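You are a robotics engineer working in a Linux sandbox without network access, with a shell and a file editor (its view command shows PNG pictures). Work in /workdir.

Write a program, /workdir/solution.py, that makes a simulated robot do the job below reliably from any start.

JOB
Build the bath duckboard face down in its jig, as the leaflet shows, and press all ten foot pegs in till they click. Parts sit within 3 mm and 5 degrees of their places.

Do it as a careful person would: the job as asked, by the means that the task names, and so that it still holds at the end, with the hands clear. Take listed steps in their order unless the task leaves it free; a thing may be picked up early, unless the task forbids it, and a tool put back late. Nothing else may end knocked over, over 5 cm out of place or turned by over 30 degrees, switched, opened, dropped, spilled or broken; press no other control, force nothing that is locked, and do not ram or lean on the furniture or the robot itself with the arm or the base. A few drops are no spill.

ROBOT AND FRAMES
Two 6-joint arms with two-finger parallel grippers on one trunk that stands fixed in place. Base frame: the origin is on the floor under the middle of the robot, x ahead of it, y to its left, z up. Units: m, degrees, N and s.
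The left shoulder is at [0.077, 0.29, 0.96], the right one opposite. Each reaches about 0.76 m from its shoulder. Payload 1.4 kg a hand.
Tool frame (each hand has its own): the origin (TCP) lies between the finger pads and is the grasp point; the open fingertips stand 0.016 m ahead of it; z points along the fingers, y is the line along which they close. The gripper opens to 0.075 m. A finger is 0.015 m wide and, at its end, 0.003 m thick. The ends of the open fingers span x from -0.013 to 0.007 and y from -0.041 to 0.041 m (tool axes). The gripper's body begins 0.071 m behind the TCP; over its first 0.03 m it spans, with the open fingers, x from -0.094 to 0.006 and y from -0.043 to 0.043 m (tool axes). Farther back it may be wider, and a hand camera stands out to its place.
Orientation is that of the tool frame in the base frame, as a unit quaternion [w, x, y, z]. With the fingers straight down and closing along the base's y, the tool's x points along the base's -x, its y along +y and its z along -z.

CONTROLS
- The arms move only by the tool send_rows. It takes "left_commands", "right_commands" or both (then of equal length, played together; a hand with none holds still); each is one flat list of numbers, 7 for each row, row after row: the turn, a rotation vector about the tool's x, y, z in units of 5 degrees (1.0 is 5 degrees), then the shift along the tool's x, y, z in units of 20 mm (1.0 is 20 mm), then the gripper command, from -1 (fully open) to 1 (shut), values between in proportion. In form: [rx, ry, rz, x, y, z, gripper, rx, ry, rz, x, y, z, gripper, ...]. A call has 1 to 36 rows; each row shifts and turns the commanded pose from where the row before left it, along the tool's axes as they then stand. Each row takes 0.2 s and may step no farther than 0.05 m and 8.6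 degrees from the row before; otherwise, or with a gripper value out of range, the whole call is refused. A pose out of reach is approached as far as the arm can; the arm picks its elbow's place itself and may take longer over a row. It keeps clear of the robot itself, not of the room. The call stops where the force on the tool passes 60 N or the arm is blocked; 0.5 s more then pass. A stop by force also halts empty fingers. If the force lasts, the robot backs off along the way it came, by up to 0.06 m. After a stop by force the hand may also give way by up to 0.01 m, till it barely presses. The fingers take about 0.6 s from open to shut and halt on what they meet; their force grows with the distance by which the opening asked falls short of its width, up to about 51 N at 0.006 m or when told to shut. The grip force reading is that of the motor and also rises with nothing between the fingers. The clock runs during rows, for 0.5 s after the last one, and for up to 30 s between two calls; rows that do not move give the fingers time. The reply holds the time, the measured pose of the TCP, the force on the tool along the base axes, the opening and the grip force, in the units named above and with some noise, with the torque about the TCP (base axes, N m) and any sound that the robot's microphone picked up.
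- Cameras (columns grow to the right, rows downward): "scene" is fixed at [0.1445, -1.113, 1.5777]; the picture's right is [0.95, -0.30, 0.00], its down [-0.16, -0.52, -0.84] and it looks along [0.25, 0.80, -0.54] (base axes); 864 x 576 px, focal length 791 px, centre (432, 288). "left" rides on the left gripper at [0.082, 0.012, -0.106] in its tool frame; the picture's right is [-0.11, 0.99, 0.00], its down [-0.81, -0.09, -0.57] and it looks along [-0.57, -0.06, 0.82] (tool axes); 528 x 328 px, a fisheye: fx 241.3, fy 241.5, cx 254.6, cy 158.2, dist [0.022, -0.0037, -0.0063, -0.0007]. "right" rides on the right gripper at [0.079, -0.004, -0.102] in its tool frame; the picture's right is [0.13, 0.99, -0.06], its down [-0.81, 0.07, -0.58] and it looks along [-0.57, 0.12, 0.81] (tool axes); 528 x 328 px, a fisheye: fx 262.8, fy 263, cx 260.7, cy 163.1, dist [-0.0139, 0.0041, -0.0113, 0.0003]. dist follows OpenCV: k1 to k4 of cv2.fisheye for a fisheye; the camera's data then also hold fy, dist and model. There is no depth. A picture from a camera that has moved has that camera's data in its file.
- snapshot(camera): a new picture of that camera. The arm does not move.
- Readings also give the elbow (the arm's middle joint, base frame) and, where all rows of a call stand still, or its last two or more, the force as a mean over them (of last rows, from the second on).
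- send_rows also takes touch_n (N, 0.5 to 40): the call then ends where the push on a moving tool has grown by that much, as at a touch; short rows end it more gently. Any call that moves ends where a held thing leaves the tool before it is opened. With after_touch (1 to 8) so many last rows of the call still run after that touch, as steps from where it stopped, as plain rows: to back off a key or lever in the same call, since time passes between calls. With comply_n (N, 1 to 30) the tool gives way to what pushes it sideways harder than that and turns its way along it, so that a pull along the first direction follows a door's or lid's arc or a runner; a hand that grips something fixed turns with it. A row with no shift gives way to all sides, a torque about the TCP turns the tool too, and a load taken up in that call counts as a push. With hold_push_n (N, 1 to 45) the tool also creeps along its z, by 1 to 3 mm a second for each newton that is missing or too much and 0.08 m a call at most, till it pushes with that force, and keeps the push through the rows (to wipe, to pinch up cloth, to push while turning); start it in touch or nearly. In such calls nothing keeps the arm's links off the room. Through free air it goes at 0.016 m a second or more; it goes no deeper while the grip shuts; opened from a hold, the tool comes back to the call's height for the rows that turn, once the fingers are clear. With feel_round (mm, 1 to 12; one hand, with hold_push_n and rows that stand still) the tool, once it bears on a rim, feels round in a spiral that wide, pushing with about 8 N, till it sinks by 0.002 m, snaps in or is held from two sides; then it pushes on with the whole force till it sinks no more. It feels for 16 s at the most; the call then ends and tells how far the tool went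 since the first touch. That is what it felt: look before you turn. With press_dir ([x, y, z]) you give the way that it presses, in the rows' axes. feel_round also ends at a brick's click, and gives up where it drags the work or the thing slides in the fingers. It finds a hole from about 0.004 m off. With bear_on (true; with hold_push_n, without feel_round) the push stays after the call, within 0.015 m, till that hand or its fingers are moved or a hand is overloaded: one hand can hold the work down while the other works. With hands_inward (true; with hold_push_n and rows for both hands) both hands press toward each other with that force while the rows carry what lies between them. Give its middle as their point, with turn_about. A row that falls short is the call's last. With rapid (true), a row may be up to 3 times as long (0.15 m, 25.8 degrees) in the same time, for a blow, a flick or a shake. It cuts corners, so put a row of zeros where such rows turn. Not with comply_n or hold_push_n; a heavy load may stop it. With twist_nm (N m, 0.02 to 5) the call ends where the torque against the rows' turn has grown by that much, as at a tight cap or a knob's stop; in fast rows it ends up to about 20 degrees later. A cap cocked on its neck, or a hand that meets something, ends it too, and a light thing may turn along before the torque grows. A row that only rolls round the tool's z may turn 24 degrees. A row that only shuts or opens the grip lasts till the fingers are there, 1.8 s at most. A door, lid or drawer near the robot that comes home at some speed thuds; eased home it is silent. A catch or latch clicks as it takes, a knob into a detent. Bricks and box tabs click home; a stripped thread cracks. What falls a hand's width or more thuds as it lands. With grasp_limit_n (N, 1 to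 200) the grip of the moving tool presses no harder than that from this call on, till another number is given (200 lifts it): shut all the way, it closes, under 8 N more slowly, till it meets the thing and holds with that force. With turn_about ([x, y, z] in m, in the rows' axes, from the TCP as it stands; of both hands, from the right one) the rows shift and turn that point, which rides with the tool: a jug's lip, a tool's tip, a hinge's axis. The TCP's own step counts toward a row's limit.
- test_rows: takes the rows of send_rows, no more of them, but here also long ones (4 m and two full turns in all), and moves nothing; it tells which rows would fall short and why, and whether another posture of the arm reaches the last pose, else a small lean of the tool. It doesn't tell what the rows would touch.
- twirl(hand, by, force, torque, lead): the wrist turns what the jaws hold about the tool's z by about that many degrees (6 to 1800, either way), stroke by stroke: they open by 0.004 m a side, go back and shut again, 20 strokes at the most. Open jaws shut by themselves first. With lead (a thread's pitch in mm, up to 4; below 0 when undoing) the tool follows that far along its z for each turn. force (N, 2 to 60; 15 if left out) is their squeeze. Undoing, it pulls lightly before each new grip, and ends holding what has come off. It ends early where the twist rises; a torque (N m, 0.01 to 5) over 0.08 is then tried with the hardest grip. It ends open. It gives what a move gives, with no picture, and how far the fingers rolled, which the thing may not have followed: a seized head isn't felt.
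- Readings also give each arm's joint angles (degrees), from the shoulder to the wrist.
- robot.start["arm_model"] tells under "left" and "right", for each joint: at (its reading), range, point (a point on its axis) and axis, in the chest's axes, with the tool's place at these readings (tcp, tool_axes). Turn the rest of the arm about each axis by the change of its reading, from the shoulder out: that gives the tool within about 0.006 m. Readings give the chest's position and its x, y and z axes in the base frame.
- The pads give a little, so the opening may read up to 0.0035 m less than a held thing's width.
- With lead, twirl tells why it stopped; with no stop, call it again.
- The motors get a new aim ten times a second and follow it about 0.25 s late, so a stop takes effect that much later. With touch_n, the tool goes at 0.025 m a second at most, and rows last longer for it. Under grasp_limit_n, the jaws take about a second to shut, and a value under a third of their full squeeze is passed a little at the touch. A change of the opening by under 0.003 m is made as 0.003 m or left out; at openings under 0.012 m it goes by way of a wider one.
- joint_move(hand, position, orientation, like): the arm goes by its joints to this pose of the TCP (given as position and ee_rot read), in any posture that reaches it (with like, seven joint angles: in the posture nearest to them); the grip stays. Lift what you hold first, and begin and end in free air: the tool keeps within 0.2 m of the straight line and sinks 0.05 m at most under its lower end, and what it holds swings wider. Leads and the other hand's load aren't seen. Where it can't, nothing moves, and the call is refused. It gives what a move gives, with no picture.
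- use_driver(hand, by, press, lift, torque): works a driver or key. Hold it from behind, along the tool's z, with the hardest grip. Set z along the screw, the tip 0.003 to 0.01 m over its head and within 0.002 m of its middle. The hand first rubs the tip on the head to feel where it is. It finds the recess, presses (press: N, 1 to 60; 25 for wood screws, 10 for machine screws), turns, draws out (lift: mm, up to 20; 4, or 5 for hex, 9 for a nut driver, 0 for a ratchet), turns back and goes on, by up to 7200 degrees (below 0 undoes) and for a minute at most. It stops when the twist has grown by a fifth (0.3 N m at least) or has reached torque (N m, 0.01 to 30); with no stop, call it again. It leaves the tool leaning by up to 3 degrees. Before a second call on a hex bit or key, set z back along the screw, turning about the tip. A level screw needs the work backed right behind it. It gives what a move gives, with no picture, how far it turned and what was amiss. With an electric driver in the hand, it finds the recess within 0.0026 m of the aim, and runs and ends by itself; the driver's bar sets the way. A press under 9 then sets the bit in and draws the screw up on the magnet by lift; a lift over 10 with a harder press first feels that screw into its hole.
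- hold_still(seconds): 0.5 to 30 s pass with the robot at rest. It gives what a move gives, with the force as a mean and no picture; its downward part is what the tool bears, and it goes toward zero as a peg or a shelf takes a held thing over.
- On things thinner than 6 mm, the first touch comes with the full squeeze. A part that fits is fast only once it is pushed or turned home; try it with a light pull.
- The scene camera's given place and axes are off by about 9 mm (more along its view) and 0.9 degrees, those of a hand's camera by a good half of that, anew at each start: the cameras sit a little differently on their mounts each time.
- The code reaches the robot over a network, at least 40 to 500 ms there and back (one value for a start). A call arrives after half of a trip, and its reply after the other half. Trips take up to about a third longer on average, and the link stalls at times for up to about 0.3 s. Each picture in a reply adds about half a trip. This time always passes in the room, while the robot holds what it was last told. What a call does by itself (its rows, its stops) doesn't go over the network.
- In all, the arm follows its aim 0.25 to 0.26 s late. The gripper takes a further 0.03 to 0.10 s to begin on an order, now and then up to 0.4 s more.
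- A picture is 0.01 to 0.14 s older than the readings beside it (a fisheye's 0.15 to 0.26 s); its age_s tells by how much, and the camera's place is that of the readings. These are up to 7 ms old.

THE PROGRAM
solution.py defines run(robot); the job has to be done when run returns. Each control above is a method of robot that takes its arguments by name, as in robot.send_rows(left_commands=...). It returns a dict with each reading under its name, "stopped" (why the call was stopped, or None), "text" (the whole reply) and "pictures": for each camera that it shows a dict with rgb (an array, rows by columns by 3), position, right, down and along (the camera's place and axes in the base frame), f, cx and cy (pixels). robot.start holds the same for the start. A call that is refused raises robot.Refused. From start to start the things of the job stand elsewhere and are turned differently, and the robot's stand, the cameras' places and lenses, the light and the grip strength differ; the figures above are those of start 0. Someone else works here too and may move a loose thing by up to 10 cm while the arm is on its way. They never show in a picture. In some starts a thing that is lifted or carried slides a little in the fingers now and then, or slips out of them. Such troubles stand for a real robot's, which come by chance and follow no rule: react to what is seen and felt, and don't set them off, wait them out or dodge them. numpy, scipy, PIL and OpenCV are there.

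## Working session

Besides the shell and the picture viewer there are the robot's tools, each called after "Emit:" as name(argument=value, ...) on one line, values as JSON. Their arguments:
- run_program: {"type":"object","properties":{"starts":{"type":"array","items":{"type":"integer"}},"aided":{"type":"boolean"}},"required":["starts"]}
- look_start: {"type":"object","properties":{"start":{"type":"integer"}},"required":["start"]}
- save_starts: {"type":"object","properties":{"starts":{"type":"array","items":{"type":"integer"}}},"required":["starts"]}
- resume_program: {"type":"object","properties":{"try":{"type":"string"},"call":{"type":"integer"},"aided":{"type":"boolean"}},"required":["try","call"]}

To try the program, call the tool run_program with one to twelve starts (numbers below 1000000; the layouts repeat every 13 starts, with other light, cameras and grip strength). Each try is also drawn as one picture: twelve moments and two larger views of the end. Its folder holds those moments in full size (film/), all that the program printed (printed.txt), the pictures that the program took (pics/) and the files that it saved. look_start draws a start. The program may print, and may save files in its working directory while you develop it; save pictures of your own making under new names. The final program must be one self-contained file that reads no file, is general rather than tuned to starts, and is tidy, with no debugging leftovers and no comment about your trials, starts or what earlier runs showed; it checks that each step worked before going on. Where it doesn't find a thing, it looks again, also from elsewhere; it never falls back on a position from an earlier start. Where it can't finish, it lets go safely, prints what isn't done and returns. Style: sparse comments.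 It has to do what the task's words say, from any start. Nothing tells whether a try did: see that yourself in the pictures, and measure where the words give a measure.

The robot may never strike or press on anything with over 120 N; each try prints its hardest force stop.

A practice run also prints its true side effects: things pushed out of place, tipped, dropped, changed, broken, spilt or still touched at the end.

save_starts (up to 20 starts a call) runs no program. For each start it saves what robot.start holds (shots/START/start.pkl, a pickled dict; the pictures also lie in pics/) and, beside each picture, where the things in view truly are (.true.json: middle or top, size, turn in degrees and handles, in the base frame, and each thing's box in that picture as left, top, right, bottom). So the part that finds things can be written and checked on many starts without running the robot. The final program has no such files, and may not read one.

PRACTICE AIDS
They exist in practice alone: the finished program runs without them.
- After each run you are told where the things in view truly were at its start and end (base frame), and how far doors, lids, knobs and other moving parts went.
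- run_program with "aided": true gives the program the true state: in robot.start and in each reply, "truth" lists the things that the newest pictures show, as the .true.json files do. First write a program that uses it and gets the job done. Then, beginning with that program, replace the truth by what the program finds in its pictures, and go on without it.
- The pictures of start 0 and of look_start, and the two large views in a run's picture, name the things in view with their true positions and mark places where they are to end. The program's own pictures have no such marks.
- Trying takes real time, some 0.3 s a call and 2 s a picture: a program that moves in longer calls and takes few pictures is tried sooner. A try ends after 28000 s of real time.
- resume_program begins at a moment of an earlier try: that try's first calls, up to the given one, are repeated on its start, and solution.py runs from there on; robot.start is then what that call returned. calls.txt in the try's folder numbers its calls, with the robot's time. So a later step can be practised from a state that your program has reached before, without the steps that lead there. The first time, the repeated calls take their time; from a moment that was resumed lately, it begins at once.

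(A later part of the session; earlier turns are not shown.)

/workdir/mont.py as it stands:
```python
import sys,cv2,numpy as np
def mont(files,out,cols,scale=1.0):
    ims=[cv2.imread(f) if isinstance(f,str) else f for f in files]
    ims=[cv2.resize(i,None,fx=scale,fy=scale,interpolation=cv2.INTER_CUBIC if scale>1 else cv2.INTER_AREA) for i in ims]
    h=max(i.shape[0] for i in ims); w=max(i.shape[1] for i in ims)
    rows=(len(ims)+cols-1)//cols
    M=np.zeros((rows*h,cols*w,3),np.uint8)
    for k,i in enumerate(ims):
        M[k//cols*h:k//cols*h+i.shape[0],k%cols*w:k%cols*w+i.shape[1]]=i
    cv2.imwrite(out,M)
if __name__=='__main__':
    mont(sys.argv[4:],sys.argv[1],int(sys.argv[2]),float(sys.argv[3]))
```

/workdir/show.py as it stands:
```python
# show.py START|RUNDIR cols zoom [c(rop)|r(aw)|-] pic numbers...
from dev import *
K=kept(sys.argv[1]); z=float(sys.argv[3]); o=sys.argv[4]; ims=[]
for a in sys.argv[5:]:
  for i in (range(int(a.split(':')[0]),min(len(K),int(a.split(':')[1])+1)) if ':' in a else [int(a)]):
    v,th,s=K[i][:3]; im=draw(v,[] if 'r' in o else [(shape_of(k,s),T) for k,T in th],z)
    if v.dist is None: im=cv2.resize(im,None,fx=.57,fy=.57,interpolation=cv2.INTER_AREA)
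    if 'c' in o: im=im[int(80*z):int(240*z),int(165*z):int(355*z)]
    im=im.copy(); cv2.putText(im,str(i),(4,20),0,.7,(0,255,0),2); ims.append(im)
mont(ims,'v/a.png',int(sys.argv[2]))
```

```bash
cd /workdir && cat src/arm.py src/plan.py
```

```text
OPEN = 0.075
STIFFNESS = np.array([80, 80, 80, 10, 10, 10])
DITHER = np.array([0.52, 0.85, -0.72, 0.6, -0.55, 0.4]) * DEG
FRICTION = np.array([0.25, 1.0, 0.45, 0.35, 0.5, 0.3]) * DEG
FADE = np.linspace(2.5, 0.9, 10)
LONGEST_LEAD, WIDEST_LEAD = 0.22, 37 * DEG  # a call that ends farther from its command counts as blocked
PADS = np.array([0.001, 0, 0.011])


class Failure(Exception):
    """A step did not work out."""


class Arm:
    """Moves one arm by true poses. A fading dither frees its joints from their friction."""

    def __init__(self, robot, side, belief):
        self.robot, self.side, self.belief = robot, side, belief
        self.q, self.bias, self.way = np.zeros(6), np.zeros(6), np.zeros(6)
        self.read(robot.start)
        self.aim = forward(side, self.q)
        self.opening, self.goal = OPEN, self.q
        self.held, self.hold, self.adrift, self.clicks = None, None, False, 0

    @property
    def T(self):
        return self.belief.hand(self.side, self.q, self.way)

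    def motors(self, T):
        return self.belief.motors(self.side, T)

    def read(self, reply):
        angles = np.delete(reply[self.side + "_joint angles"], 2) - [0, 0, 0, 0, 90, 0]
        q = angles * DEG * ([-1, 1, 1, 1, 1, -1] if self.side == "left" else [1, 1, 1, 1, -1, 1])
        T, turn = forward(self.side, q), Rotation.from_quat(np.roll(reply[self.side + "_ee_rot"], -1))
        error = np.r_[reply[self.side + "_position"] - T[:3, 3], rotvec(turn.as_matrix() @ T[:3, :3].T), np.zeros(6)]
        weight = np.repeat([8, 1, 1.3], [3, 3, 6])
        q += np.linalg.lstsq(np.r_[jacobian(self.side, q), np.eye(6)] * weight[:, None], error * weight, rcond=None)[0]
        self.belief.moved(self.side, np.abs(q - self.q).max())
        self.q, self.width, self.reply = q, reply[self.side + "_grip_width"], reply

    def send(self, commands, **options):
        """Plays joint commands as rows."""
        rows = []
        for q in commands:
            goal = forward(self.side, np.clip(q, LOWEST - 2 * DEG, HIGHEST + 2 * DEG))
            step = six(inv(self.aim) @ goal)
            for left in range(int(max(norm(step[:3]) / (8.4 * DEG), norm(step[3:]) / 0.048)) + 1, 0, -1):
                step = six(inv(self.aim) @ goal) / left
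                self.aim = self.aim @ nudge(step)
                rows.append([*step[:3] / (5 * DEG), *step[3:] / 0.02, 1 - 2 * self.opening / OPEN])
        for first in range(0, len(rows), 36):
            self.read(self.robot.send_rows(**{self.side + "_commands": np.ravel(rows[first:first + 36]).tolist()}, **options))
            self.clicks += any(sound in self.reply["text"].partition("heard")[2] for sound in ("snap", "click"))
            if self.reply["stopped"]:
                note("STOP", self.reply["stopped"])
                self.aim, self.goal, self.adrift = forward(self.side, self.q), self.q, True
                raise Failure(self.reply["stopped"])
            if "out of reach" in self.reply["text"]:
                self.resync()
                raise Failure("a pose was out of reach")

    def resync(self):
        """Makes the commanded pose, which a stop leaves in doubt, a known one again."""
        T = self.aim = forward(self.side, self.q)
        with contextlib.suppress(self.robot.Refused):
            self.read(self.robot.joint_move(hand=self.side, position=T[:3, 3].tolist(),
                                            orientation=np.roll(Rotation.from_matrix(T[:3, :3]).as_quat(), 1).tolist()))
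        self.goal, self.bias, self.adrift = self.q, np.zeros(6), False

    def follow(self, path, shake=0.0, fade=True, load=0.0):
        """Runs along motor angles, with a dither on the way and one that fades at the end."""
        sizes = np.r_[np.full(len(path), shake), FADE if fade else [], 0]
        path = np.r_[path, [path[-1]] * (len(sizes) - len(path))]
        self.goal = path[-1]
        self.send(path - self.bias + load + np.outer(sizes * (-1) ** np.arange(len(sizes))[::-1], DITHER))
        self.way = np.tanh((self.goal + load - self.q) / (0.3 * DEG)) * (not fade)

    def line(self, poses, pace):
        start, path = self.belief.hand(self.side, self.goal), []
        for T in poses:
            step = six(inv(start) @ T)
            count = int(max(norm(step[3:]), 0.15 * norm(step[:3])) / pace) + 1
            path += [start @ nudge(step * k / count) for k in range(1, count + 1)]
            start = T
        return self.motors(np.array(path))

    def glide(self, *poses, pace=0.004, fade=True, push=0.0):
        """Goes through poses in straight lines, bearing down by push newtons."""
        self.follow(self.line(poses, pace), 1.9, fade, -push * jacobian(self.side, self.q)[2] / STIFFNESS)

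    def slide(self, T, pace=0.003):
        """Goes straight without a dither, the commands ahead by the joints' friction."""
        path = self.line([T], pace)
        self.way, self.goal = np.tanh((path[-1] - self.goal) / (0.15 * DEG)), path[-1]
        self.send(path - self.bias + FRICTION * self.way)

    def learn(self, gain):
        """In free air, takes note of how far the joints hang off their commands."""
        self.bias = np.clip(self.bias + gain * np.clip(self.q - self.goal, -DEG, DEG), -2 * DEG, 2 * DEG)

    def settle(self, T):
        self.glide(T, pace=0.006)
        self.learn(0.3)

    def rise(self, height, pace=0.006):
        self.goal = self.q
        self.glide(self.T, shift(height * UP) @ self.T, pace=pace, fade=False)

    def lift(self, height):
        self.goal = self.q
        self.slide(shift(height * UP) @ self.T, 0.005)

    def bear(self, poses, forces, shake=0.0):
        """Presses down by each force for one row, at one pose or at one for each."""
        path = self.motors(poses) + np.zeros((len(forces), 1))
        J = np.array([jacobian(self.side, q, PADS)[:3] for q in path])
        leads = -np.c_[forces] * J[:, 2] / STIFFNESS
        sizes = np.max([norm(J @ leads[..., None], axis=1) / LONGEST_LEAD, leads[:, 1:4].sum(1, keepdims=True) / WIDEST_LEAD], 0)
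        dither = np.outer(shake * (-1) ** np.arange(len(forces)), DITHER)
        self.goal = path[-1]
        self.send(np.r_[path + leads / np.maximum(sizes / 1.45, 1) + dither, (path + leads / np.maximum(sizes, 1))[-1:]] - self.bias)

    def grip(self, opening):
        self.opening = opening
        self.send([inverse(self.side, self.aim)] * (2 if opening else 5), grasp_limit_n=200)


class Thing:
    def __init__(self, kind, shape, T, face=0, support=1.0):
        self.kind, self.shape, self.T, self.face, self.support = kind, shape, T, face, support
        self.doubt, self.sure = None, True

    @property
    def place(self):
        return self.T[:3, 3]

    def lumps(self):
        """Short convex pieces that together cover it."""
        pieces = []
        for box in self.shape.boxes:
            count = int(box[3] / 0.012) + 1
            pieces += [apply(self.T, box[:3] + box[3:] * ([2 * k + 1 - count, 0, 0] + CORNERS) / [count, 1, 1])
                       for k in range(count)]
        return pieces


def solid(size, T):
    shape = Shape()
    shape.box([0, 0, 0], size, ANY, 1.0)
    return Thing("furniture", shape.done(), T)


def hand_balls(width):
    """Points (tool frame) with radii that outline the hand, its camera and its wrist."""
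    balls = []
    for z in (16, 12, 7, 2, -4, -11, -20, -30, -41, -52):
        back, thick = np.interp(-z, [-16, 11, 52], [-6, -30, -68]), np.interp(-z, [-16, 11, 52], [3, 7.7, 24.5])
        for x, y in itertools.product(np.linspace(7, back, 3 if z > 5 else 5), (0, thick)):
            balls += [[x, side * (500 * width + y), z, 0 if z > 0 else 2] for side in (-1, 1)]
    balls += [[x, y, -73, 7] for x in (-92, -45, 4) for y in np.linspace(-45, 45, 7)]
    balls += [[79, y, -120, 22] for y in (-6, 14)] + [[40, 0, -135, 12], [-44, 0, -120, 45], [-44, 0, -190, 50]]
    return np.array(balls) / 1000


def clearance(poses, balls, things, floor):
    """Least distance of the balls from the things and the floor, for each pose."""
    points = apply(poses, balls[:, :3])
    gaps = np.minimum(points[..., 2] - floor, 0.1)
    for thing in things:
        local = apply(inv(thing.T), points)
        near = (np.abs(local) < (np.abs(thing.shape.boxes[:, :3]) + thing.shape.boxes[:, 3:]).max(0) + 0.07).all(-1)
        gaps[near] = np.minimum(gaps[near], thing.shape.distance(local[near]))
    return (gaps - balls[:, 3]).min(-1, initial=0.1)


def strain(arm, poses, lift=0.04):
    """A cost that grows near the joints' limits, at these poses and just above them."""
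    room = np.inf
    for q in (arm.motors(poses), arm.motors(shift(lift * UP) @ poses)):
        room = np.minimum(room, np.minimum(q - LOWEST, HIGHEST - q))
    cost = (np.maximum(1 - room / (np.array([10, 10, 22, 10, 15, 15]) * DEG), 0) ** 2).sum(-1)
    return np.where(room.min(-1) > 1.5 * DEG, 2 * cost, np.inf)


def crowding(gap, wanted=0.003):
    return np.where(gap > -0.0015, 3 * np.maximum(1 - gap / wanted, 0) ** 2, np.inf)


def cheapest(costs, extra):
    """Index and cost of the best choice; the dear extra cost is worked out only as far as needed."""
    order = np.argsort(costs)[:np.isfinite(costs).sum()]
    best, least = None, np.inf
    for first in range(0, min(len(order), 3000), 100):
        some = order[first:first + 100]
        if costs[some[0]] >= least:
            break
        total = costs[some] + extra(some)
        if total.min() < least:
            best, least = some[total.argmin()], total.min()
    return best, least


def choices(*axes):
    return [axis.ravel() for axis in np.meshgrid(*axes, indexing="ij")]


def fingertips(width):
    return np.array([[x, side * width / 2, 0.016] for x in (-0.005, 0.007) for side in (-1, 1)])


def tips_at(R, middle, lowest, width):
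    """Tool poses with the pads' ends over a point and the lowest fingertip corner at a height."""
    T = pose(R, middle - R @ PADS)
    T[..., 2, 3] = lowest - (R[..., 2, :] @ fingertips(width).T).min(-1)
    return T
```

```bash
cd /workdir && python show.py 049_start163 2 2 r 72 73 74 75 && ls runs/049_start163 runs/049_start163/film | head -40
```

```text
runs/049_start163:
batten.pkl
calls.txt
film
film.png
kept.pkl
notes.txt
peg1.pkl
peg2.pkl
peg3.pkl
peg4.pkl
peg5.pkl
peg6.pkl
peg7.pkl
peg8.pkl
peg9.pkl
pics
printed.txt
slat.pkl
solution.py

runs/049_start163/film:
00_0s.png
01_62s.png
02_138s.png
03_216s.png
04_345s.png
05_538s.png
06_841s.png
07_1045s.png
08_1287s.png
09_1508s.png
10_1781s.png
11_1969s.png
```

View /workdir/v/a.png

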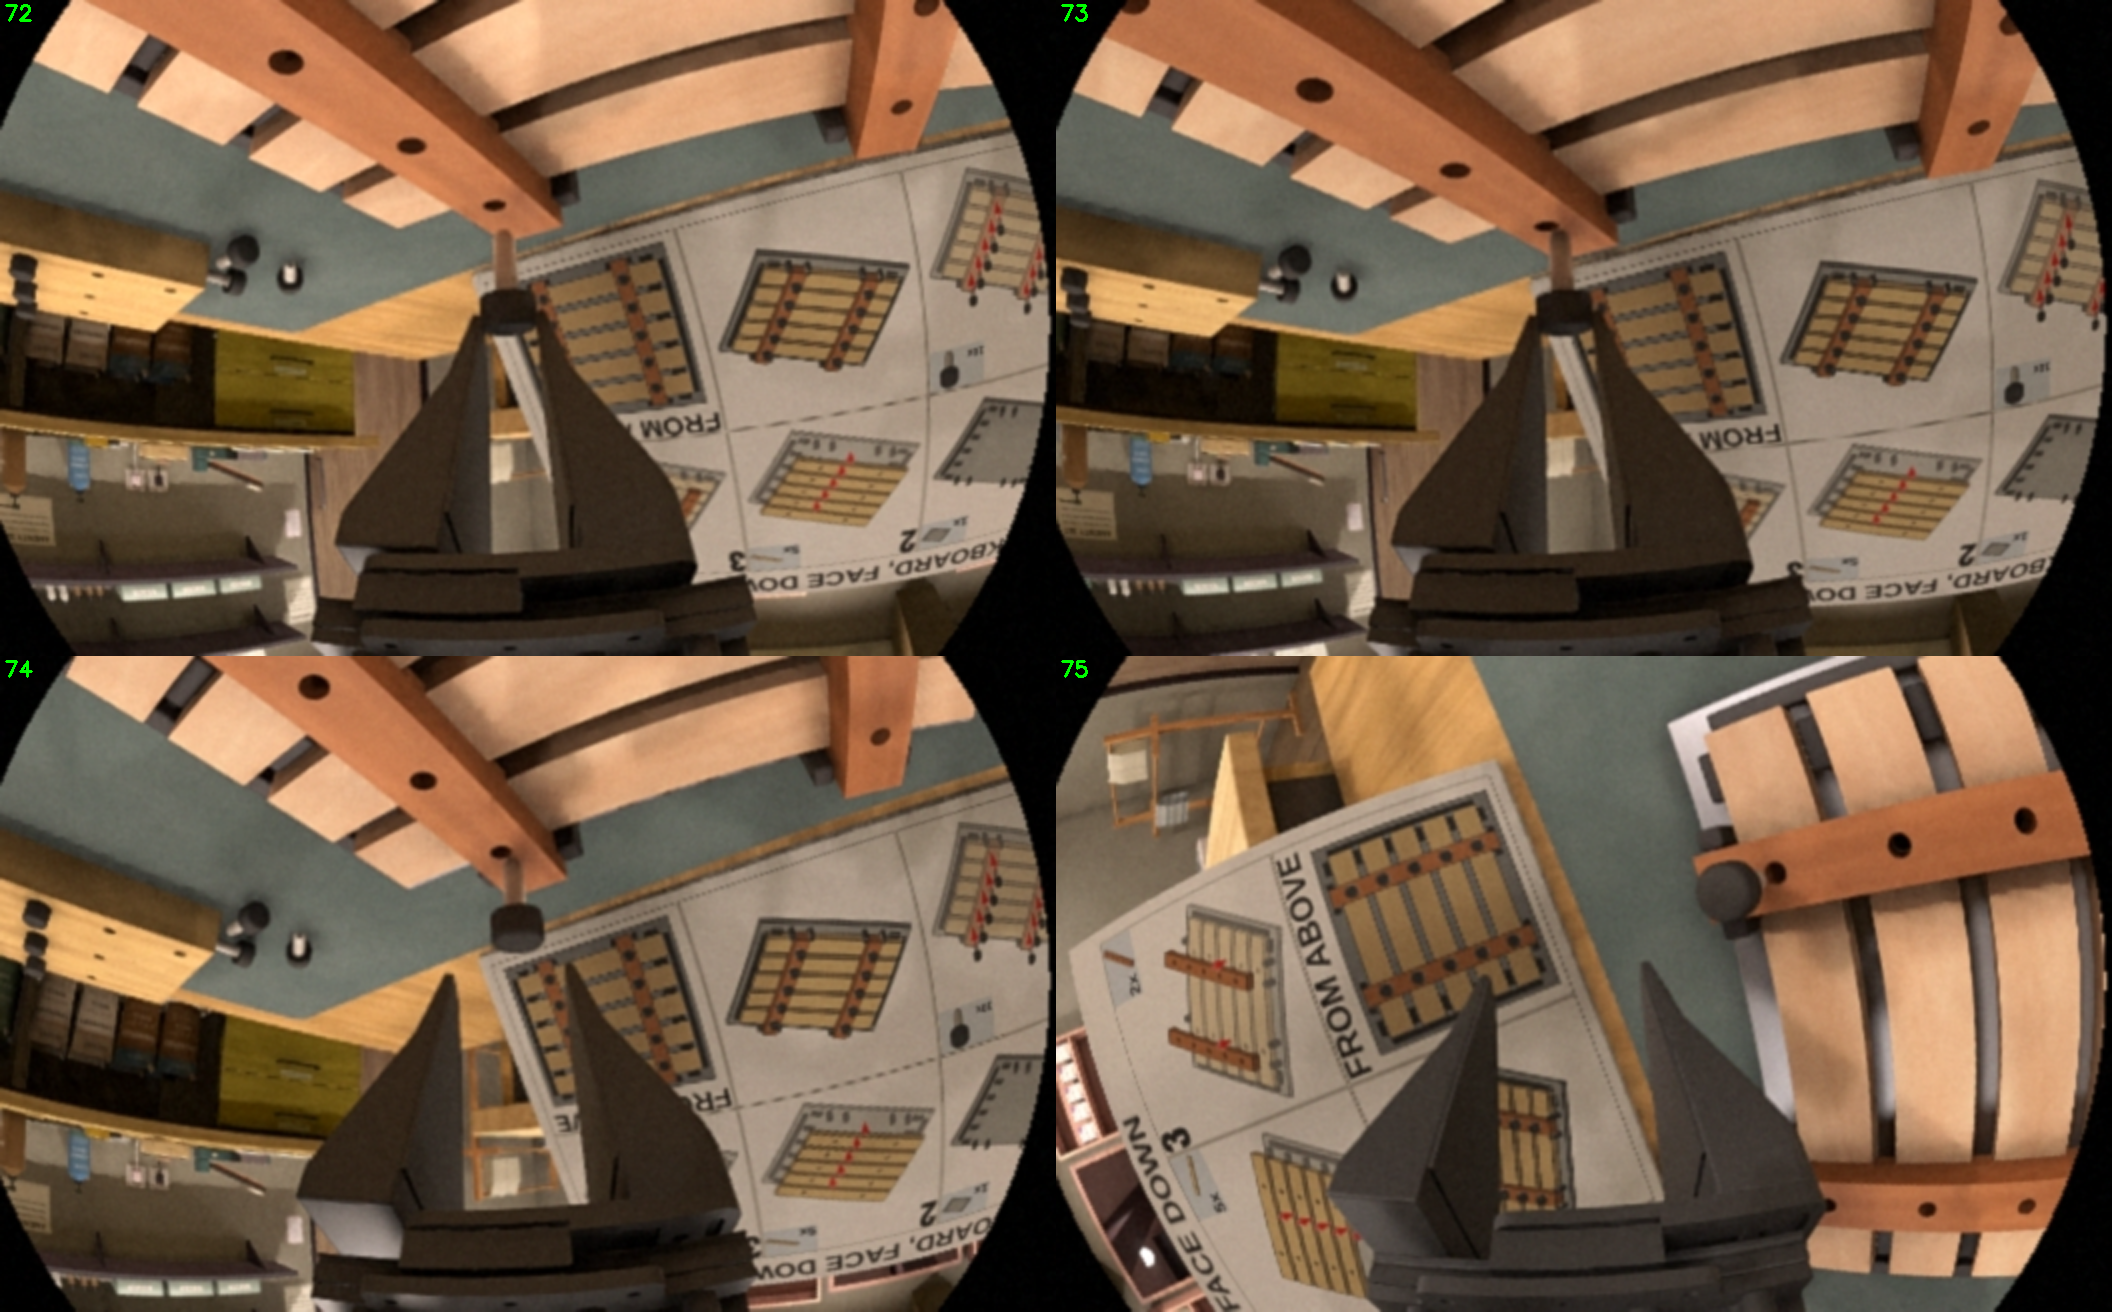

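```bash
cd /workdir && cat show.py dev.py && python show.py 049_start163 2 2 c 71 72 73 74
```

```text
# show.py START|RUNDIR cols zoom [c(rop)|r(aw)|-] pic numbers...
from dev import *
K=kept(sys.argv[1]); z=float(sys.argv[3]); o=sys.argv[4]; ims=[]
for a in sys.argv[5:]:
  for i in (range(int(a.split(':')[0]),min(len(K),int(a.split(':')[1])+1)) if ':' in a else [int(a)]):
    v,th,s=K[i][:3]; im=draw(v,[] if 'r' in o else [(shape_of(k,s),T) for k,T in th],z)
    if v.dist is None: im=cv2.resize(im,None,fx=.57,fy=.57,interpolation=cv2.INTER_AREA)
    if 'c' in o: im=im[int(80*z):int(240*z),int(165*z):int(355*z)]
    im=im.copy(); cv2.putText(im,str(i),(4,20),0,.7,(0,255,0),2); ims.append(im)
mont(ims,'v/a.png',int(sys.argv[2]))
import pickle,json,glob,sys,os
for f in [f for f in 'kin cam shapes fit find belief arm plan world job pegs debug'.split() if os.path.exists(f'/workdir/src/{f}.py')]:
    exec(open(f'/workdir/src/{f}.py').read())
from mont import mont
np.set_printoptions(precision=4,suppress=True,linewidth=170)
def truth(s):
    th={}
    for c in ['scene','left','right']:
        for t in json.load(open(f'/workdir/shots/{s}/pics/000_{c}.true.json'))['things']: th[(t['name'],tuple(t['centre']))]=t
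    return list(th.values())
def start(s): return pickle.load(open(f'/workdir/shots/{s}/start.pkl','rb'))
def bgr(a): return np.ascontiguousarray(np.clip(a,0,255).astype(np.uint8)[...,::-1])
def tool0(st,side):
    m=st['arm_model'][side]
    return pose(Rotation.from_matrix(np.array(m['tool_axes']).T).as_matrix(), np.array(m['tcp']) + [0, 0, 0.96])
def survey(s):
    d=pickle.load(open(f'/workdir/runs/007_start{s}/log.pkl','rb'))
    return d['start'],[e for e in d['log'] if e['kind']=='pic']

def qread(r,side):
    a=np.array(r[side+'_joint angles'])[[0,1,3,4,5,6]]; a[4]-=90
    q=a*DEG*([-1,1,1,1,1,-1] if side=='left' else [1,1,1,1,-1,1])
    T=forward(side,q);J=jacobian(side,q); w=r[side+'_ee_rot']
    e=np.r_[(r[side+'_position']-T[:3,3])/1e-4,rotvec(Rotation.from_quat(w[1:]+w[:1]).as_matrix()@T[:3,:3].T)/8e-4,np.zeros(6)]
    return q+np.linalg.lstsq(np.r_[J[:3]/1e-4,J[3:]/8e-4,np.eye(6)/6e-4],e,rcond=None)[0]
def draw(v,items,k=2,mask=False):
    im=cv2.resize(bgr(v.rgb*(0.6+0.4*v.usable[...,None]) if mask else v.rgb),None,fx=k,fy=k,interpolation=cv2.INTER_CUBIC)
    for S,T in items:
        for u in (trace(v,S,T)[1]+0.5)*k-0.5: cv2.circle(im,tuple(int(round(x*8)) for x in u),8,(0,0,255),-1,cv2.LINE_AA,3)
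    return im
def jig_truth(th):
    j=[t for t in th if 'jig' in t['name']][0]; s=(j['size'][0]+j['size'][1])/0.51
    return pose(rot([0,0,j['yaw']*DEG]),j['centre'][:2]+[j['foot_top_z'][0]+0.010*s]),s
U6=np.array([1/DEG]*3+[1e3]*3)
def shape_of(kind,s):
    return {'jig':lambda:jig_shape(s),'slat':lambda:drilled_shape(s,SLAT,SLAT_HOLES),'batten':lambda:drilled_shape(s,BATTEN,BATTEN_HOLES),'block':lambda:drilled_shape(s,BLOCK,[]),'peg':lambda:PegShape(s)}[kind]()
def rundir(r): return sorted(glob.glob(f'/workdir/runs/*_start{r}'))[-1] if '_' not in str(r) else f'/workdir/runs/{r}'
def kept(r):
    K=unflat(pickle.load(open(rundir(r)+'/kept.pkl','rb')))
    class L:
        def __len__(s): return len(K)
        def __getitem__(s,i):
            v=copy.copy(K[i][0]); v.usable=np.float32(np.unpackbits(v.usable)).reshape(v.rgb.shape[:2]); v.rgb=np.float32(v.rgb); return [v]+K[i][1:]
    return L()
```

```bash
cd /workdir && cat src/fit.py src/belief.py src/shapes.py
```

```text
Fit = collections.namedtuple("Fit", "T step information support count")


def merit(found):
    return found.count * found.support


def trace(view, shape, T, others=()):
    """The edge samples that a view should show: points, pixels, outward normals and kinds."""
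    eye = view.T[:3, 3]
    point, tangent, outward, kind = shape.outline(apply(inv(T), eye))
    uv, ahead, beside = view.project(apply(T, np.stack([point, point + 1e-4 * tangent, point + 1e-4 * outward])))
    normal = unit(ahead - uv + 1e-12)[:, ::-1] * [1, -1]
    normal *= np.sign((normal * (beside - uv)).sum(1))[:, None]
    keep = sample(view.usable, uv) > 0.99
    for other in others:
        if keep.any():
            back = inv(other.T)
            keep[keep] = ~other.shape.hides(apply(back, eye), apply(back @ T, point[keep]), [0.0005, 0.0005, -0.001])
    return point[keep], uv[keep], normal[keep], kind[keep]


def edge_offsets(view, uv, normal, kind, reach):
    """How far along each normal the picture has an edge of that kind, and whether it has one."""
    steps = np.arange(-reach - 1, reach + 1.01, 0.5)
    line = uv[:, None] + normal[:, None] * steps[:, None]
    profile = sample(view.rgb, line)
    slope, steps = profile[:, 2:] - profile[:, :-2], steps[2:-2]
    slope = np.where(kind[:, None] == ANY, np.sqrt((slope ** 2).mean(2)), kind[:, None] * slope.mean(2))
    before, here, after = slope[:, :-2], slope[:, 1:-1], slope[:, 2:]
    peak = (here >= after) & (here > before) & (here > view.faintest) & (sample(view.usable, line[:, 2:-2]) > 0.5)
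    best = np.arange(len(uv)), (peak * here * np.exp(-(steps / reach) ** 2)).argmax(1)
    curve = np.minimum(before[best] - 2 * here[best] + after[best], -1e-6)
    return (steps[best[1]] + 0.25 * (before[best] - after[best]) / curve) * peak[best], peak[best]


def covariance(spread):
    spread = np.asarray(spread, float)
    return spread if spread.ndim == 2 else np.diag((spread * ([DEG] * 3 + [0.001] * 3)) ** 2)


def fit(view, shape, T, spread, others=(), reaches=(5, 4, 3, 2, 2), step=np.zeros(6)):
    """Moves a shape onto its edges in a view; spread is the doubt about T (degrees and mm, own axes)."""
    prior = inv(covariance(spread))
    for reach in reaches:
        point, uv, normal, kind = trace(view, shape, T @ nudge(step), others)
        if len(point) < 8:
            return Fit(T, np.zeros(6), np.zeros((6, 6)), 0.0, 0)
        offset, found = edge_offsets(view, uv, normal, kind, reach)
        turned = point @ rot(step[:3]).T
        moved = view.project(apply(T, turned + step[3:] + 1e-5 * np.eye(3)[:, None]))
        slope = ((moved - uv) * normal).sum(2).T / 1e-5
        J, change = np.c_[np.cross(turned, slope), slope], np.zeros(6)
        for width in (0.6, 0.4, 0.25, 0.25):
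            weight = found / (1 + ((offset - J @ change) / (width * reach)) ** 2) ** 2 / 0.7 ** 2
            information = (J.T * weight) @ J
            change = np.linalg.solve(information + prior, (J.T * weight) @ offset - prior @ step)
        step = step + change
    agree = found & (np.abs(offset - J @ change) < 0.9)
    return Fit(T @ nudge(step), step, information, agree.mean(), int(agree.sum()))


def search(view, shape, T, spread, others=(), count=1500):
    """Like fit, for a pose that may be many pixels off."""
    soft = cv2.GaussianBlur(np.log(view.rgb.mean(2) + 10), (0, 0), 1.8)
    slope = np.dstack([cv2.Sobel(soft, cv2.CV_32F, 1, 0), cv2.Sobel(soft, cv2.CV_32F, 0, 1)])
    slope *= (view.usable / (norm(slope, axis=2) + 0.4))[..., None]
    point, _, normal, kind = trace(view, shape, T, others)
    if len(point) < 8:
        return fit(view, shape, T, spread, others)
    rng = np.random.default_rng(0)
    some = rng.permutation(len(point))[:120]
    root = np.linalg.cholesky(covariance(spread))

    def scores(steps):
        moved = point[some] @ Rotation.from_rotvec(-steps[:, :3]).as_matrix() + steps[:, None, 3:]
        match = (sample(slope, view.project(apply(T, moved))) * normal[some]).sum(2)
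        return np.where(kind[some] == ANY, np.abs(match), kind[some] * match).mean(1)

    steps = 1.2 * rng.normal(size=(count, 6)) @ root.T
    fits = [fit(view, shape, T, spread, others)]
    for step in steps[np.argsort(-scores(steps))[:4]]:
        for shrink in (0.3, 0.15):
            near = step + shrink * np.r_[np.zeros((1, 6)), rng.normal(size=(150, 6))] @ root.T
            step = near[scores(near).argmax()]
        fits.append(fit(view, shape, T, spread, others, step=step))
    return max(fits, key=merit)


class Belief:
    """Kalman estimate of the parts' scale, the jig's place and the errors of the arms and cameras."""

    def __init__(self, scene_pose):
        mm = 0.001
        spreads = {"scale": [0.04], "level": [0.015], "jig": [0.1] * 3,
                   "scene": [0.7 * DEG] * 3 + [6 * mm, 6 * mm, 12 * mm]}
        for side in BASES:
            spreads.update({(side, "base"): np.r_[np.array([0.25, 0.2, 0.1]) * DEG, 2.5 * mm, 2.5 * mm, 1.5 * mm],
                            (side, "joints"): np.array([0.7, 0.8, 0.5, 2, 1.6, 3]) * DEG,
                            (side, "sag"): np.array([0.01, 0.6, 0.8, 1.3, 1.5, 0.01]) * DEG,
                            (side, "play"): np.full(6, 0.1 * DEG),
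                            (side, "tool"): [0.25 * DEG] * 3 + [0.5 * mm, 0.4 * mm, 1.0 * mm],
                            (side, "drift"): np.array([0.12, 0.08, 0.1, 0.2, 0.2, 0.2]) * DEG})
        ends = np.cumsum([len(s) for s in spreads.values()])
        self.index = {key: np.arange(end - len(s), end) for (key, s), end in zip(spreads.items(), ends)}
        self.spread = np.concatenate(list(spreads.values()))
        self.x, self.P = np.zeros(ends[-1]), np.diag(self.spread ** 2)
        self.x[:2] = 0.97, 0.745
        stoop = np.zeros(ends[-1])
        for side in BASES:
            self.x[self.index[side, "sag"]] = np.array([0, 0.9, 1.0, 2.5, -5.2, 0]) * DEG
            self.x[self.index[side, "tool"][3:]] = -0.9 * mm, 0, -1.5 * mm
            stoop[self.index[side, "base"][1]] = 0.8 * DEG  # the trunk's pitch, which both arms share
        self.x -= stoop
        self.P += np.outer(stoop, stoop)
        self.scene_pose, self.mounts = scene_pose, {}

    @property
    def scale(self):
        return self.x[0]

    @property
    def level(self):
        """Height of the mat's top."""
        return self.x[1]

    def hand(self, side, q, way=0.0, x=None):
        """True tool pose at motor angles q, when the joints last moved the given way."""
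        x = self.x if x is None else x
        base, joints, sag, play, tool, drift = (x[self.index[side, key]] for key in
                                                ("base", "joints", "sag", "play", "tool", "drift"))
        T = forward(side, q + joints + sag * levers(q) - play * way + drift)
        T[:3, 3] -= BASES[side]
        return pose(rot(base[:3]), base[3:] + BASES[side]) @ T @ nudge(tool)

    def motors(self, side, T):
        """Motor angles for one true tool pose or many."""
        base, joints, sag, tool, drift = (self.x[self.index[side, key]] for key in ("base", "joints", "sag", "tool", "drift"))
        q = inverse(side, shift(BASES[side]) @ inv(pose(rot(base[:3]), base[3:] + BASES[side])) @ T @ inv(nudge(tool)))
        q = q - joints - drift
        return q - sag * levers(q - sag * levers(q))

    def camera(self, name, state, x=None):
        x = self.x if x is None else x
        if name == "scene":
            return self.scene_pose @ nudge(x[self.index["scene"]])
        return self.hand(name, *state, x) @ self.mounts[name]

    def jig(self, x=None):
        scale, level, px, py, yaw = (self.x if x is None else x)[:5]
        return pose(about(2, yaw), [px, py, level + scale * PLATE])

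    def put_jig(self, T):
        k = self.index["jig"]
        self.x[k] = T[0, 3], T[1, 3], self.x[k[2]] + wrap(yaw_of(T) - self.x[k[2]], np.pi)
        self.P[k], self.P[:, k] = 0, 0
        self.loosen_jig(0.015)

    def loosen_jig(self, distance):
        k = np.r_[self.index["level"], self.index["jig"]]
        self.P[k, k] += (distance * np.array([0.3, 1, 1, 5])) ** 2

    def moved(self, side, travel):
        k, keep = self.index[side, "drift"], np.exp(-0.1 - travel / (25 * DEG))
        self.x[k] *= keep
        self.P[k] *= keep
        self.P[:, k] *= keep
        self.P[k, k] += (1 - keep ** 2) * self.spread[k] ** 2

    def expect(self, camera, state):
        """How each unknown shifts the jig as that camera sees it, and the doubt that follows."""
        frame = inv(self.jig()) @ self.camera(camera, state)
        H = np.zeros((6, len(self.x)))
        for key, index in self.index.items():
            if key in ("scale", "level", "jig", camera) or key[0] == camera:
                for k in index:
                    x = self.x.copy()
                    x[k] += 1e-5
                    seen = inv(self.camera(camera, state, x)) @ self.jig(x)
                    seen[:3, 3] *= self.x[0] / x[0]
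                    H[:, k] = six(frame @ seen) / 1e-5
        return H, H @ self.P @ H.T + covariance([0.12, 0.12, 0.05, 0.2, 0.2, 0.4])

    def update(self, H, doubt, found):
        gain = self.P @ H.T
        self.x = self.x + gain @ np.linalg.solve(doubt, found.step)
        self.P = self.P - gain @ np.linalg.solve(found.information @ doubt + np.eye(6), found.information) @ gain.T
        self.P = (self.P + self.P.T) / 2


DARK, BRIGHT, ANY = 1, -1, 0
CORNERS = np.mgrid[-1:2:2, -1:2:2, -1:2:2].reshape(3, -1).T
PLATE, MAT = 0.010, 0.008
PITCH, SPAN = 0.042, 0.065
SLAT, BATTEN, BLOCK = (0.24, 0.032, 0.014), (0.224, 0.024, 0.018), (0.173, 0.126, 0.025)
NOTCH, BORE = 0.004, 0.00345
HEAD_R, HEAD_H, SHANK_R, PEG_L = 0.0085, 0.010, 0.003, 0.032
HEAD = -HEAD_H / 2 * UP
SLAT_HOLES = np.array([[-SPAN, 0, 0], [SPAN, 0, 0]])
BATTEN_HOLES = np.array([[k * PITCH, 0, 0] for k in range(-2, 3)])
BLOCK_HOLES = np.array([[(k // 3 - 1.5) * 0.048, (1 - k % 3) * 0.048, 0] for k in range(10)])


class Shape:
    """Edge samples of a rigid thing, and the boxes it is made of. Its origin is the middle of its top."""

    def __init__(self, scale=1.0):
        self.scale, self.rows, self.boxes = scale, [], []

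    def edge(self, a, b, faces, outward, kind, gap):
        length = norm(b - a)
        count = max(1, int(length / gap))
        margin = min(0.0025, 0.4 * length) / length
        for t in (np.linspace(margin, 1 - margin, count) if count > 1 else [0.5]):
            self.rows.append(np.concatenate([a + t * (b - a), (b - a) / length, *faces, outward, [kind]]))

    def box(self, centre, size, kind, gap, top_only=False):
        centre, half, axes = np.asarray(centre, float), np.asarray(size) / 2, np.eye(3)
        self.boxes.append(np.r_[centre, half])
        for k, i, j in ((0, 1, 2), (1, 0, 2), (2, 0, 1)):
            for a, b in itertools.product((-axes[i], axes[i]), (-axes[j], axes[j])):
                middle, along = centre + half * (a + b), half[k] * axes[k]
                if not top_only:
                    self.edge(middle - along, middle + along, (a, b), a + b, kind, gap)
                elif b[2] > 0:
                    self.edge(middle - along, middle + along, (UP, -UP), a, kind, gap)

    def holes(self, centres, count):
        for centre, angle in itertools.product(centres, np.arange(count) * 2 * np.pi / count):
            out = heading(angle)
            self.rows.append(np.concatenate([centre + BORE * out, heading(angle + np.pi / 2), UP, -UP, out, [DARK]]))

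    def done(self):
        self.rows, self.boxes = np.array(self.rows), np.reshape(self.boxes, (-1, 6)) * self.scale
        self.rows[:, :3] *= self.scale
        return self

    def outline(self, eye):
        """Points, tangents, outward directions and kinds of the edges that an eye sees."""
        point, tangent, a, b, outward, kind = np.split(self.rows, [3, 6, 9, 12, 15], axis=1)
        sight = eye - point
        keep = (sight * a).sum(1) * (sight * b).sum(1) < 0
        keep[keep] = ~self.hides(eye, point[keep], -1e-4)
        return point[keep], tangent[keep], outward[keep], kind[keep, 0]

    def hides(self, eye, points, grow):
        rays = points - eye
        rays = np.where(np.abs(rays) < 1e-9, 1e-9, rays)[:, None]
        middle, half = (self.boxes[:, :3] - eye) / rays, (self.boxes[:, 3:] + grow) / np.abs(rays)
        enter, leave = (middle - half).max(2), (middle + half).min(2)
        return ((enter < leave) & (enter > 0) & (enter < 1)).any(1)

    def distance(self, points):
        beyond = np.abs(points[..., None, :] - self.boxes[:, :3]) - self.boxes[:, 3:]
        return (norm(np.maximum(beyond, 0), axis=-1) + np.minimum(beyond.max(-1), 0)).min(-1)


class PegShape(Shape):
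    """A round head, and below it a shank with a ball end."""

    def __init__(self, scale):
        super().__init__(scale)
        self.boxes = scale * np.array([[0, 0, -HEAD_H / 2, 0.9 * HEAD_R, 0.9 * HEAD_R, HEAD_H / 2],
                                       [0, 0, -PEG_L / 2, SHANK_R, SHANK_R, PEG_L / 2]])

    def outline(self, eye):
        eye, rows = eye / self.scale, []
        across, ball = unit(np.cross(UP, eye) + 1e-9), (SHANK_R - PEG_L) * UP
        for z, face in ((0, 1), (-HEAD_H, -1)):
            for out in map(heading, np.arange(28) * np.pi / 14):
                point = HEAD_R * out + z * UP
                behind_shank = face < 0 and eye[2] < z and abs(point @ across) < SHANK_R + 0.001
                if (eye - point) @ out * face * (eye[2] - z) < 0 and not behind_shank:
                    rows.append([*point, -out[1], out[0], 0, *(out + face * UP), DARK])
        for out in (across, -across):
            rows += [[*(HEAD_R * out - z * UP), *UP, *out, DARK] for z in np.linspace(0.2, 0.8, 4) * HEAD_H]
            for z in np.linspace(-HEAD_H - 0.003, ball[2], 9):
                point = SHANK_R * out + z * UP
                rows.append([*point, *UP, *out, ANY])
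        onward = unit(np.cross(across, eye - ball))
        for angle in np.linspace(0.15, 0.85, 6) * np.pi:
            out = np.cos(angle) * across + np.sin(angle) * onward
            rows.append([*(ball + SHANK_R * out), *(np.cos(angle) * onward - np.sin(angle) * across), *out, ANY])
        point, tangent, outward, kind = np.split(np.array(rows), [3, 6, 9], axis=1)
        crossing = point + (eye - point) * (-HEAD_H - point[:, 2:]) / (eye[2] - point[:, 2:] + 1e-9)
        keep = (kind[:, 0] == DARK) | (eye[2] < -HEAD_H) | (np.hypot(*crossing.T[:2]) > HEAD_R + 0.001)
        return point[keep] * self.scale, tangent[keep], outward[keep], kind[keep, 0]


def jig_shape(scale):
    shape = Shape(scale)
    shape.box([0, 0, -PLATE / 2], [0.2682, 0.2382, PLATE], BRIGHT, 0.014, top_only=True)
    for end in (-1, 1):
        shape.box([end * 0.125, 0, 0.00265], [0.0079, 0.1992, 0.0053], DARK, 0.012)
        for k in range(6):
            shape.box([end * 0.105, (k - 2.5) * PITCH, 0.00265], [0.0193, 0.0083, 0.0053], DARK, 0.0056)
        for side, pair in itertools.product((-1, 1), (-1, 1)):
            shape.box([end * SPAN + pair * 0.0165, side * 0.108, 0.0103], [0.0075, 0.009, 0.0206], DARK, 0.0044)
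    return shape.done()


def drilled_shape(scale, size, holes):
    shape = Shape(scale)
    shape.box([0, 0, -size[2] / 2], size, ANY, 0.01, top_only=True)
    shape.holes(holes, 16 if len(holes) < 3 else 10)
    return shape.done()


def bar_shape(scale, kind, face=0):
    """A slat or a batten that lies the right way up (face 0), on its side (1) or upside down (2)."""
    (length, width, height), holes, notch = (SLAT, SLAT_HOLES, 0) if kind == "slat" else (BATTEN, BATTEN_HOLES, NOTCH)
    if face != 1:
        return drilled_shape(scale, (length, width, height - notch * face / 2), [] if face and not notch else holes)
    shape = Shape(scale)
    shape.box([0, 0, -width / 2], (length, height, width), ANY, 0.005, top_only=True)
    for row in shape.rows:
        if row[1] == -height / 2 and abs(wrap(row[0], PITCH)) < SLAT[1] / 2:
            row[1] += notch
    return shape.done()


def finger_shape(width):
    shape = Shape()
    front = np.array([[7, -0.3, 16], [7, 2.8, 16], [7, 7.6, -10.9], [7, 19.0, -38.2]]) / 1000
    back = np.array([[-4.2, -0.4, 16], [-63.9, 2.95, -50]]) / 1000
    for mirror in np.array([[1, 1, 1], [1, -1, 1]]):
        for (a, b), outward, gap in ((front[:2], UP, 0.003), (front[1:3], [0, 1, 0], 0.0025),
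                                     (front[2:], [0, 1, 0], 0.0028), (back, [0, -1, 0], 0.007)):
            a, b = ([a, b] + np.array([0, width / 2, 0])) * mirror
            shape.edge(a, b, (UP, -UP), outward * mirror, DARK, gap)
    return shape.done()


def hand_lumps(width):
    """The fingers and the gripper's body as convex point sets in the tool frame."""
    levels = [(0.016, -0.005, 0.003), (-0.011, -0.030, 0.0078), (-0.052, -0.068, 0.025), (-0.066, -0.085, 0.025)]
    rings = [np.array([[x, width / 2 + y, z] for x in np.linspace(0.007, back, 4) for y in (0, thick)])
             for z, back, thick in levels]
    lumps = [np.r_[a, b] * [1, side, 1] for a, b in zip(rings, rings[1:]) for side in (-1, 1)]
    return lumps + [np.mgrid[-0.094:0.007:4j, -0.055:0.055:5j, -0.11:-0.062:2j].reshape(3, -1).T]
```

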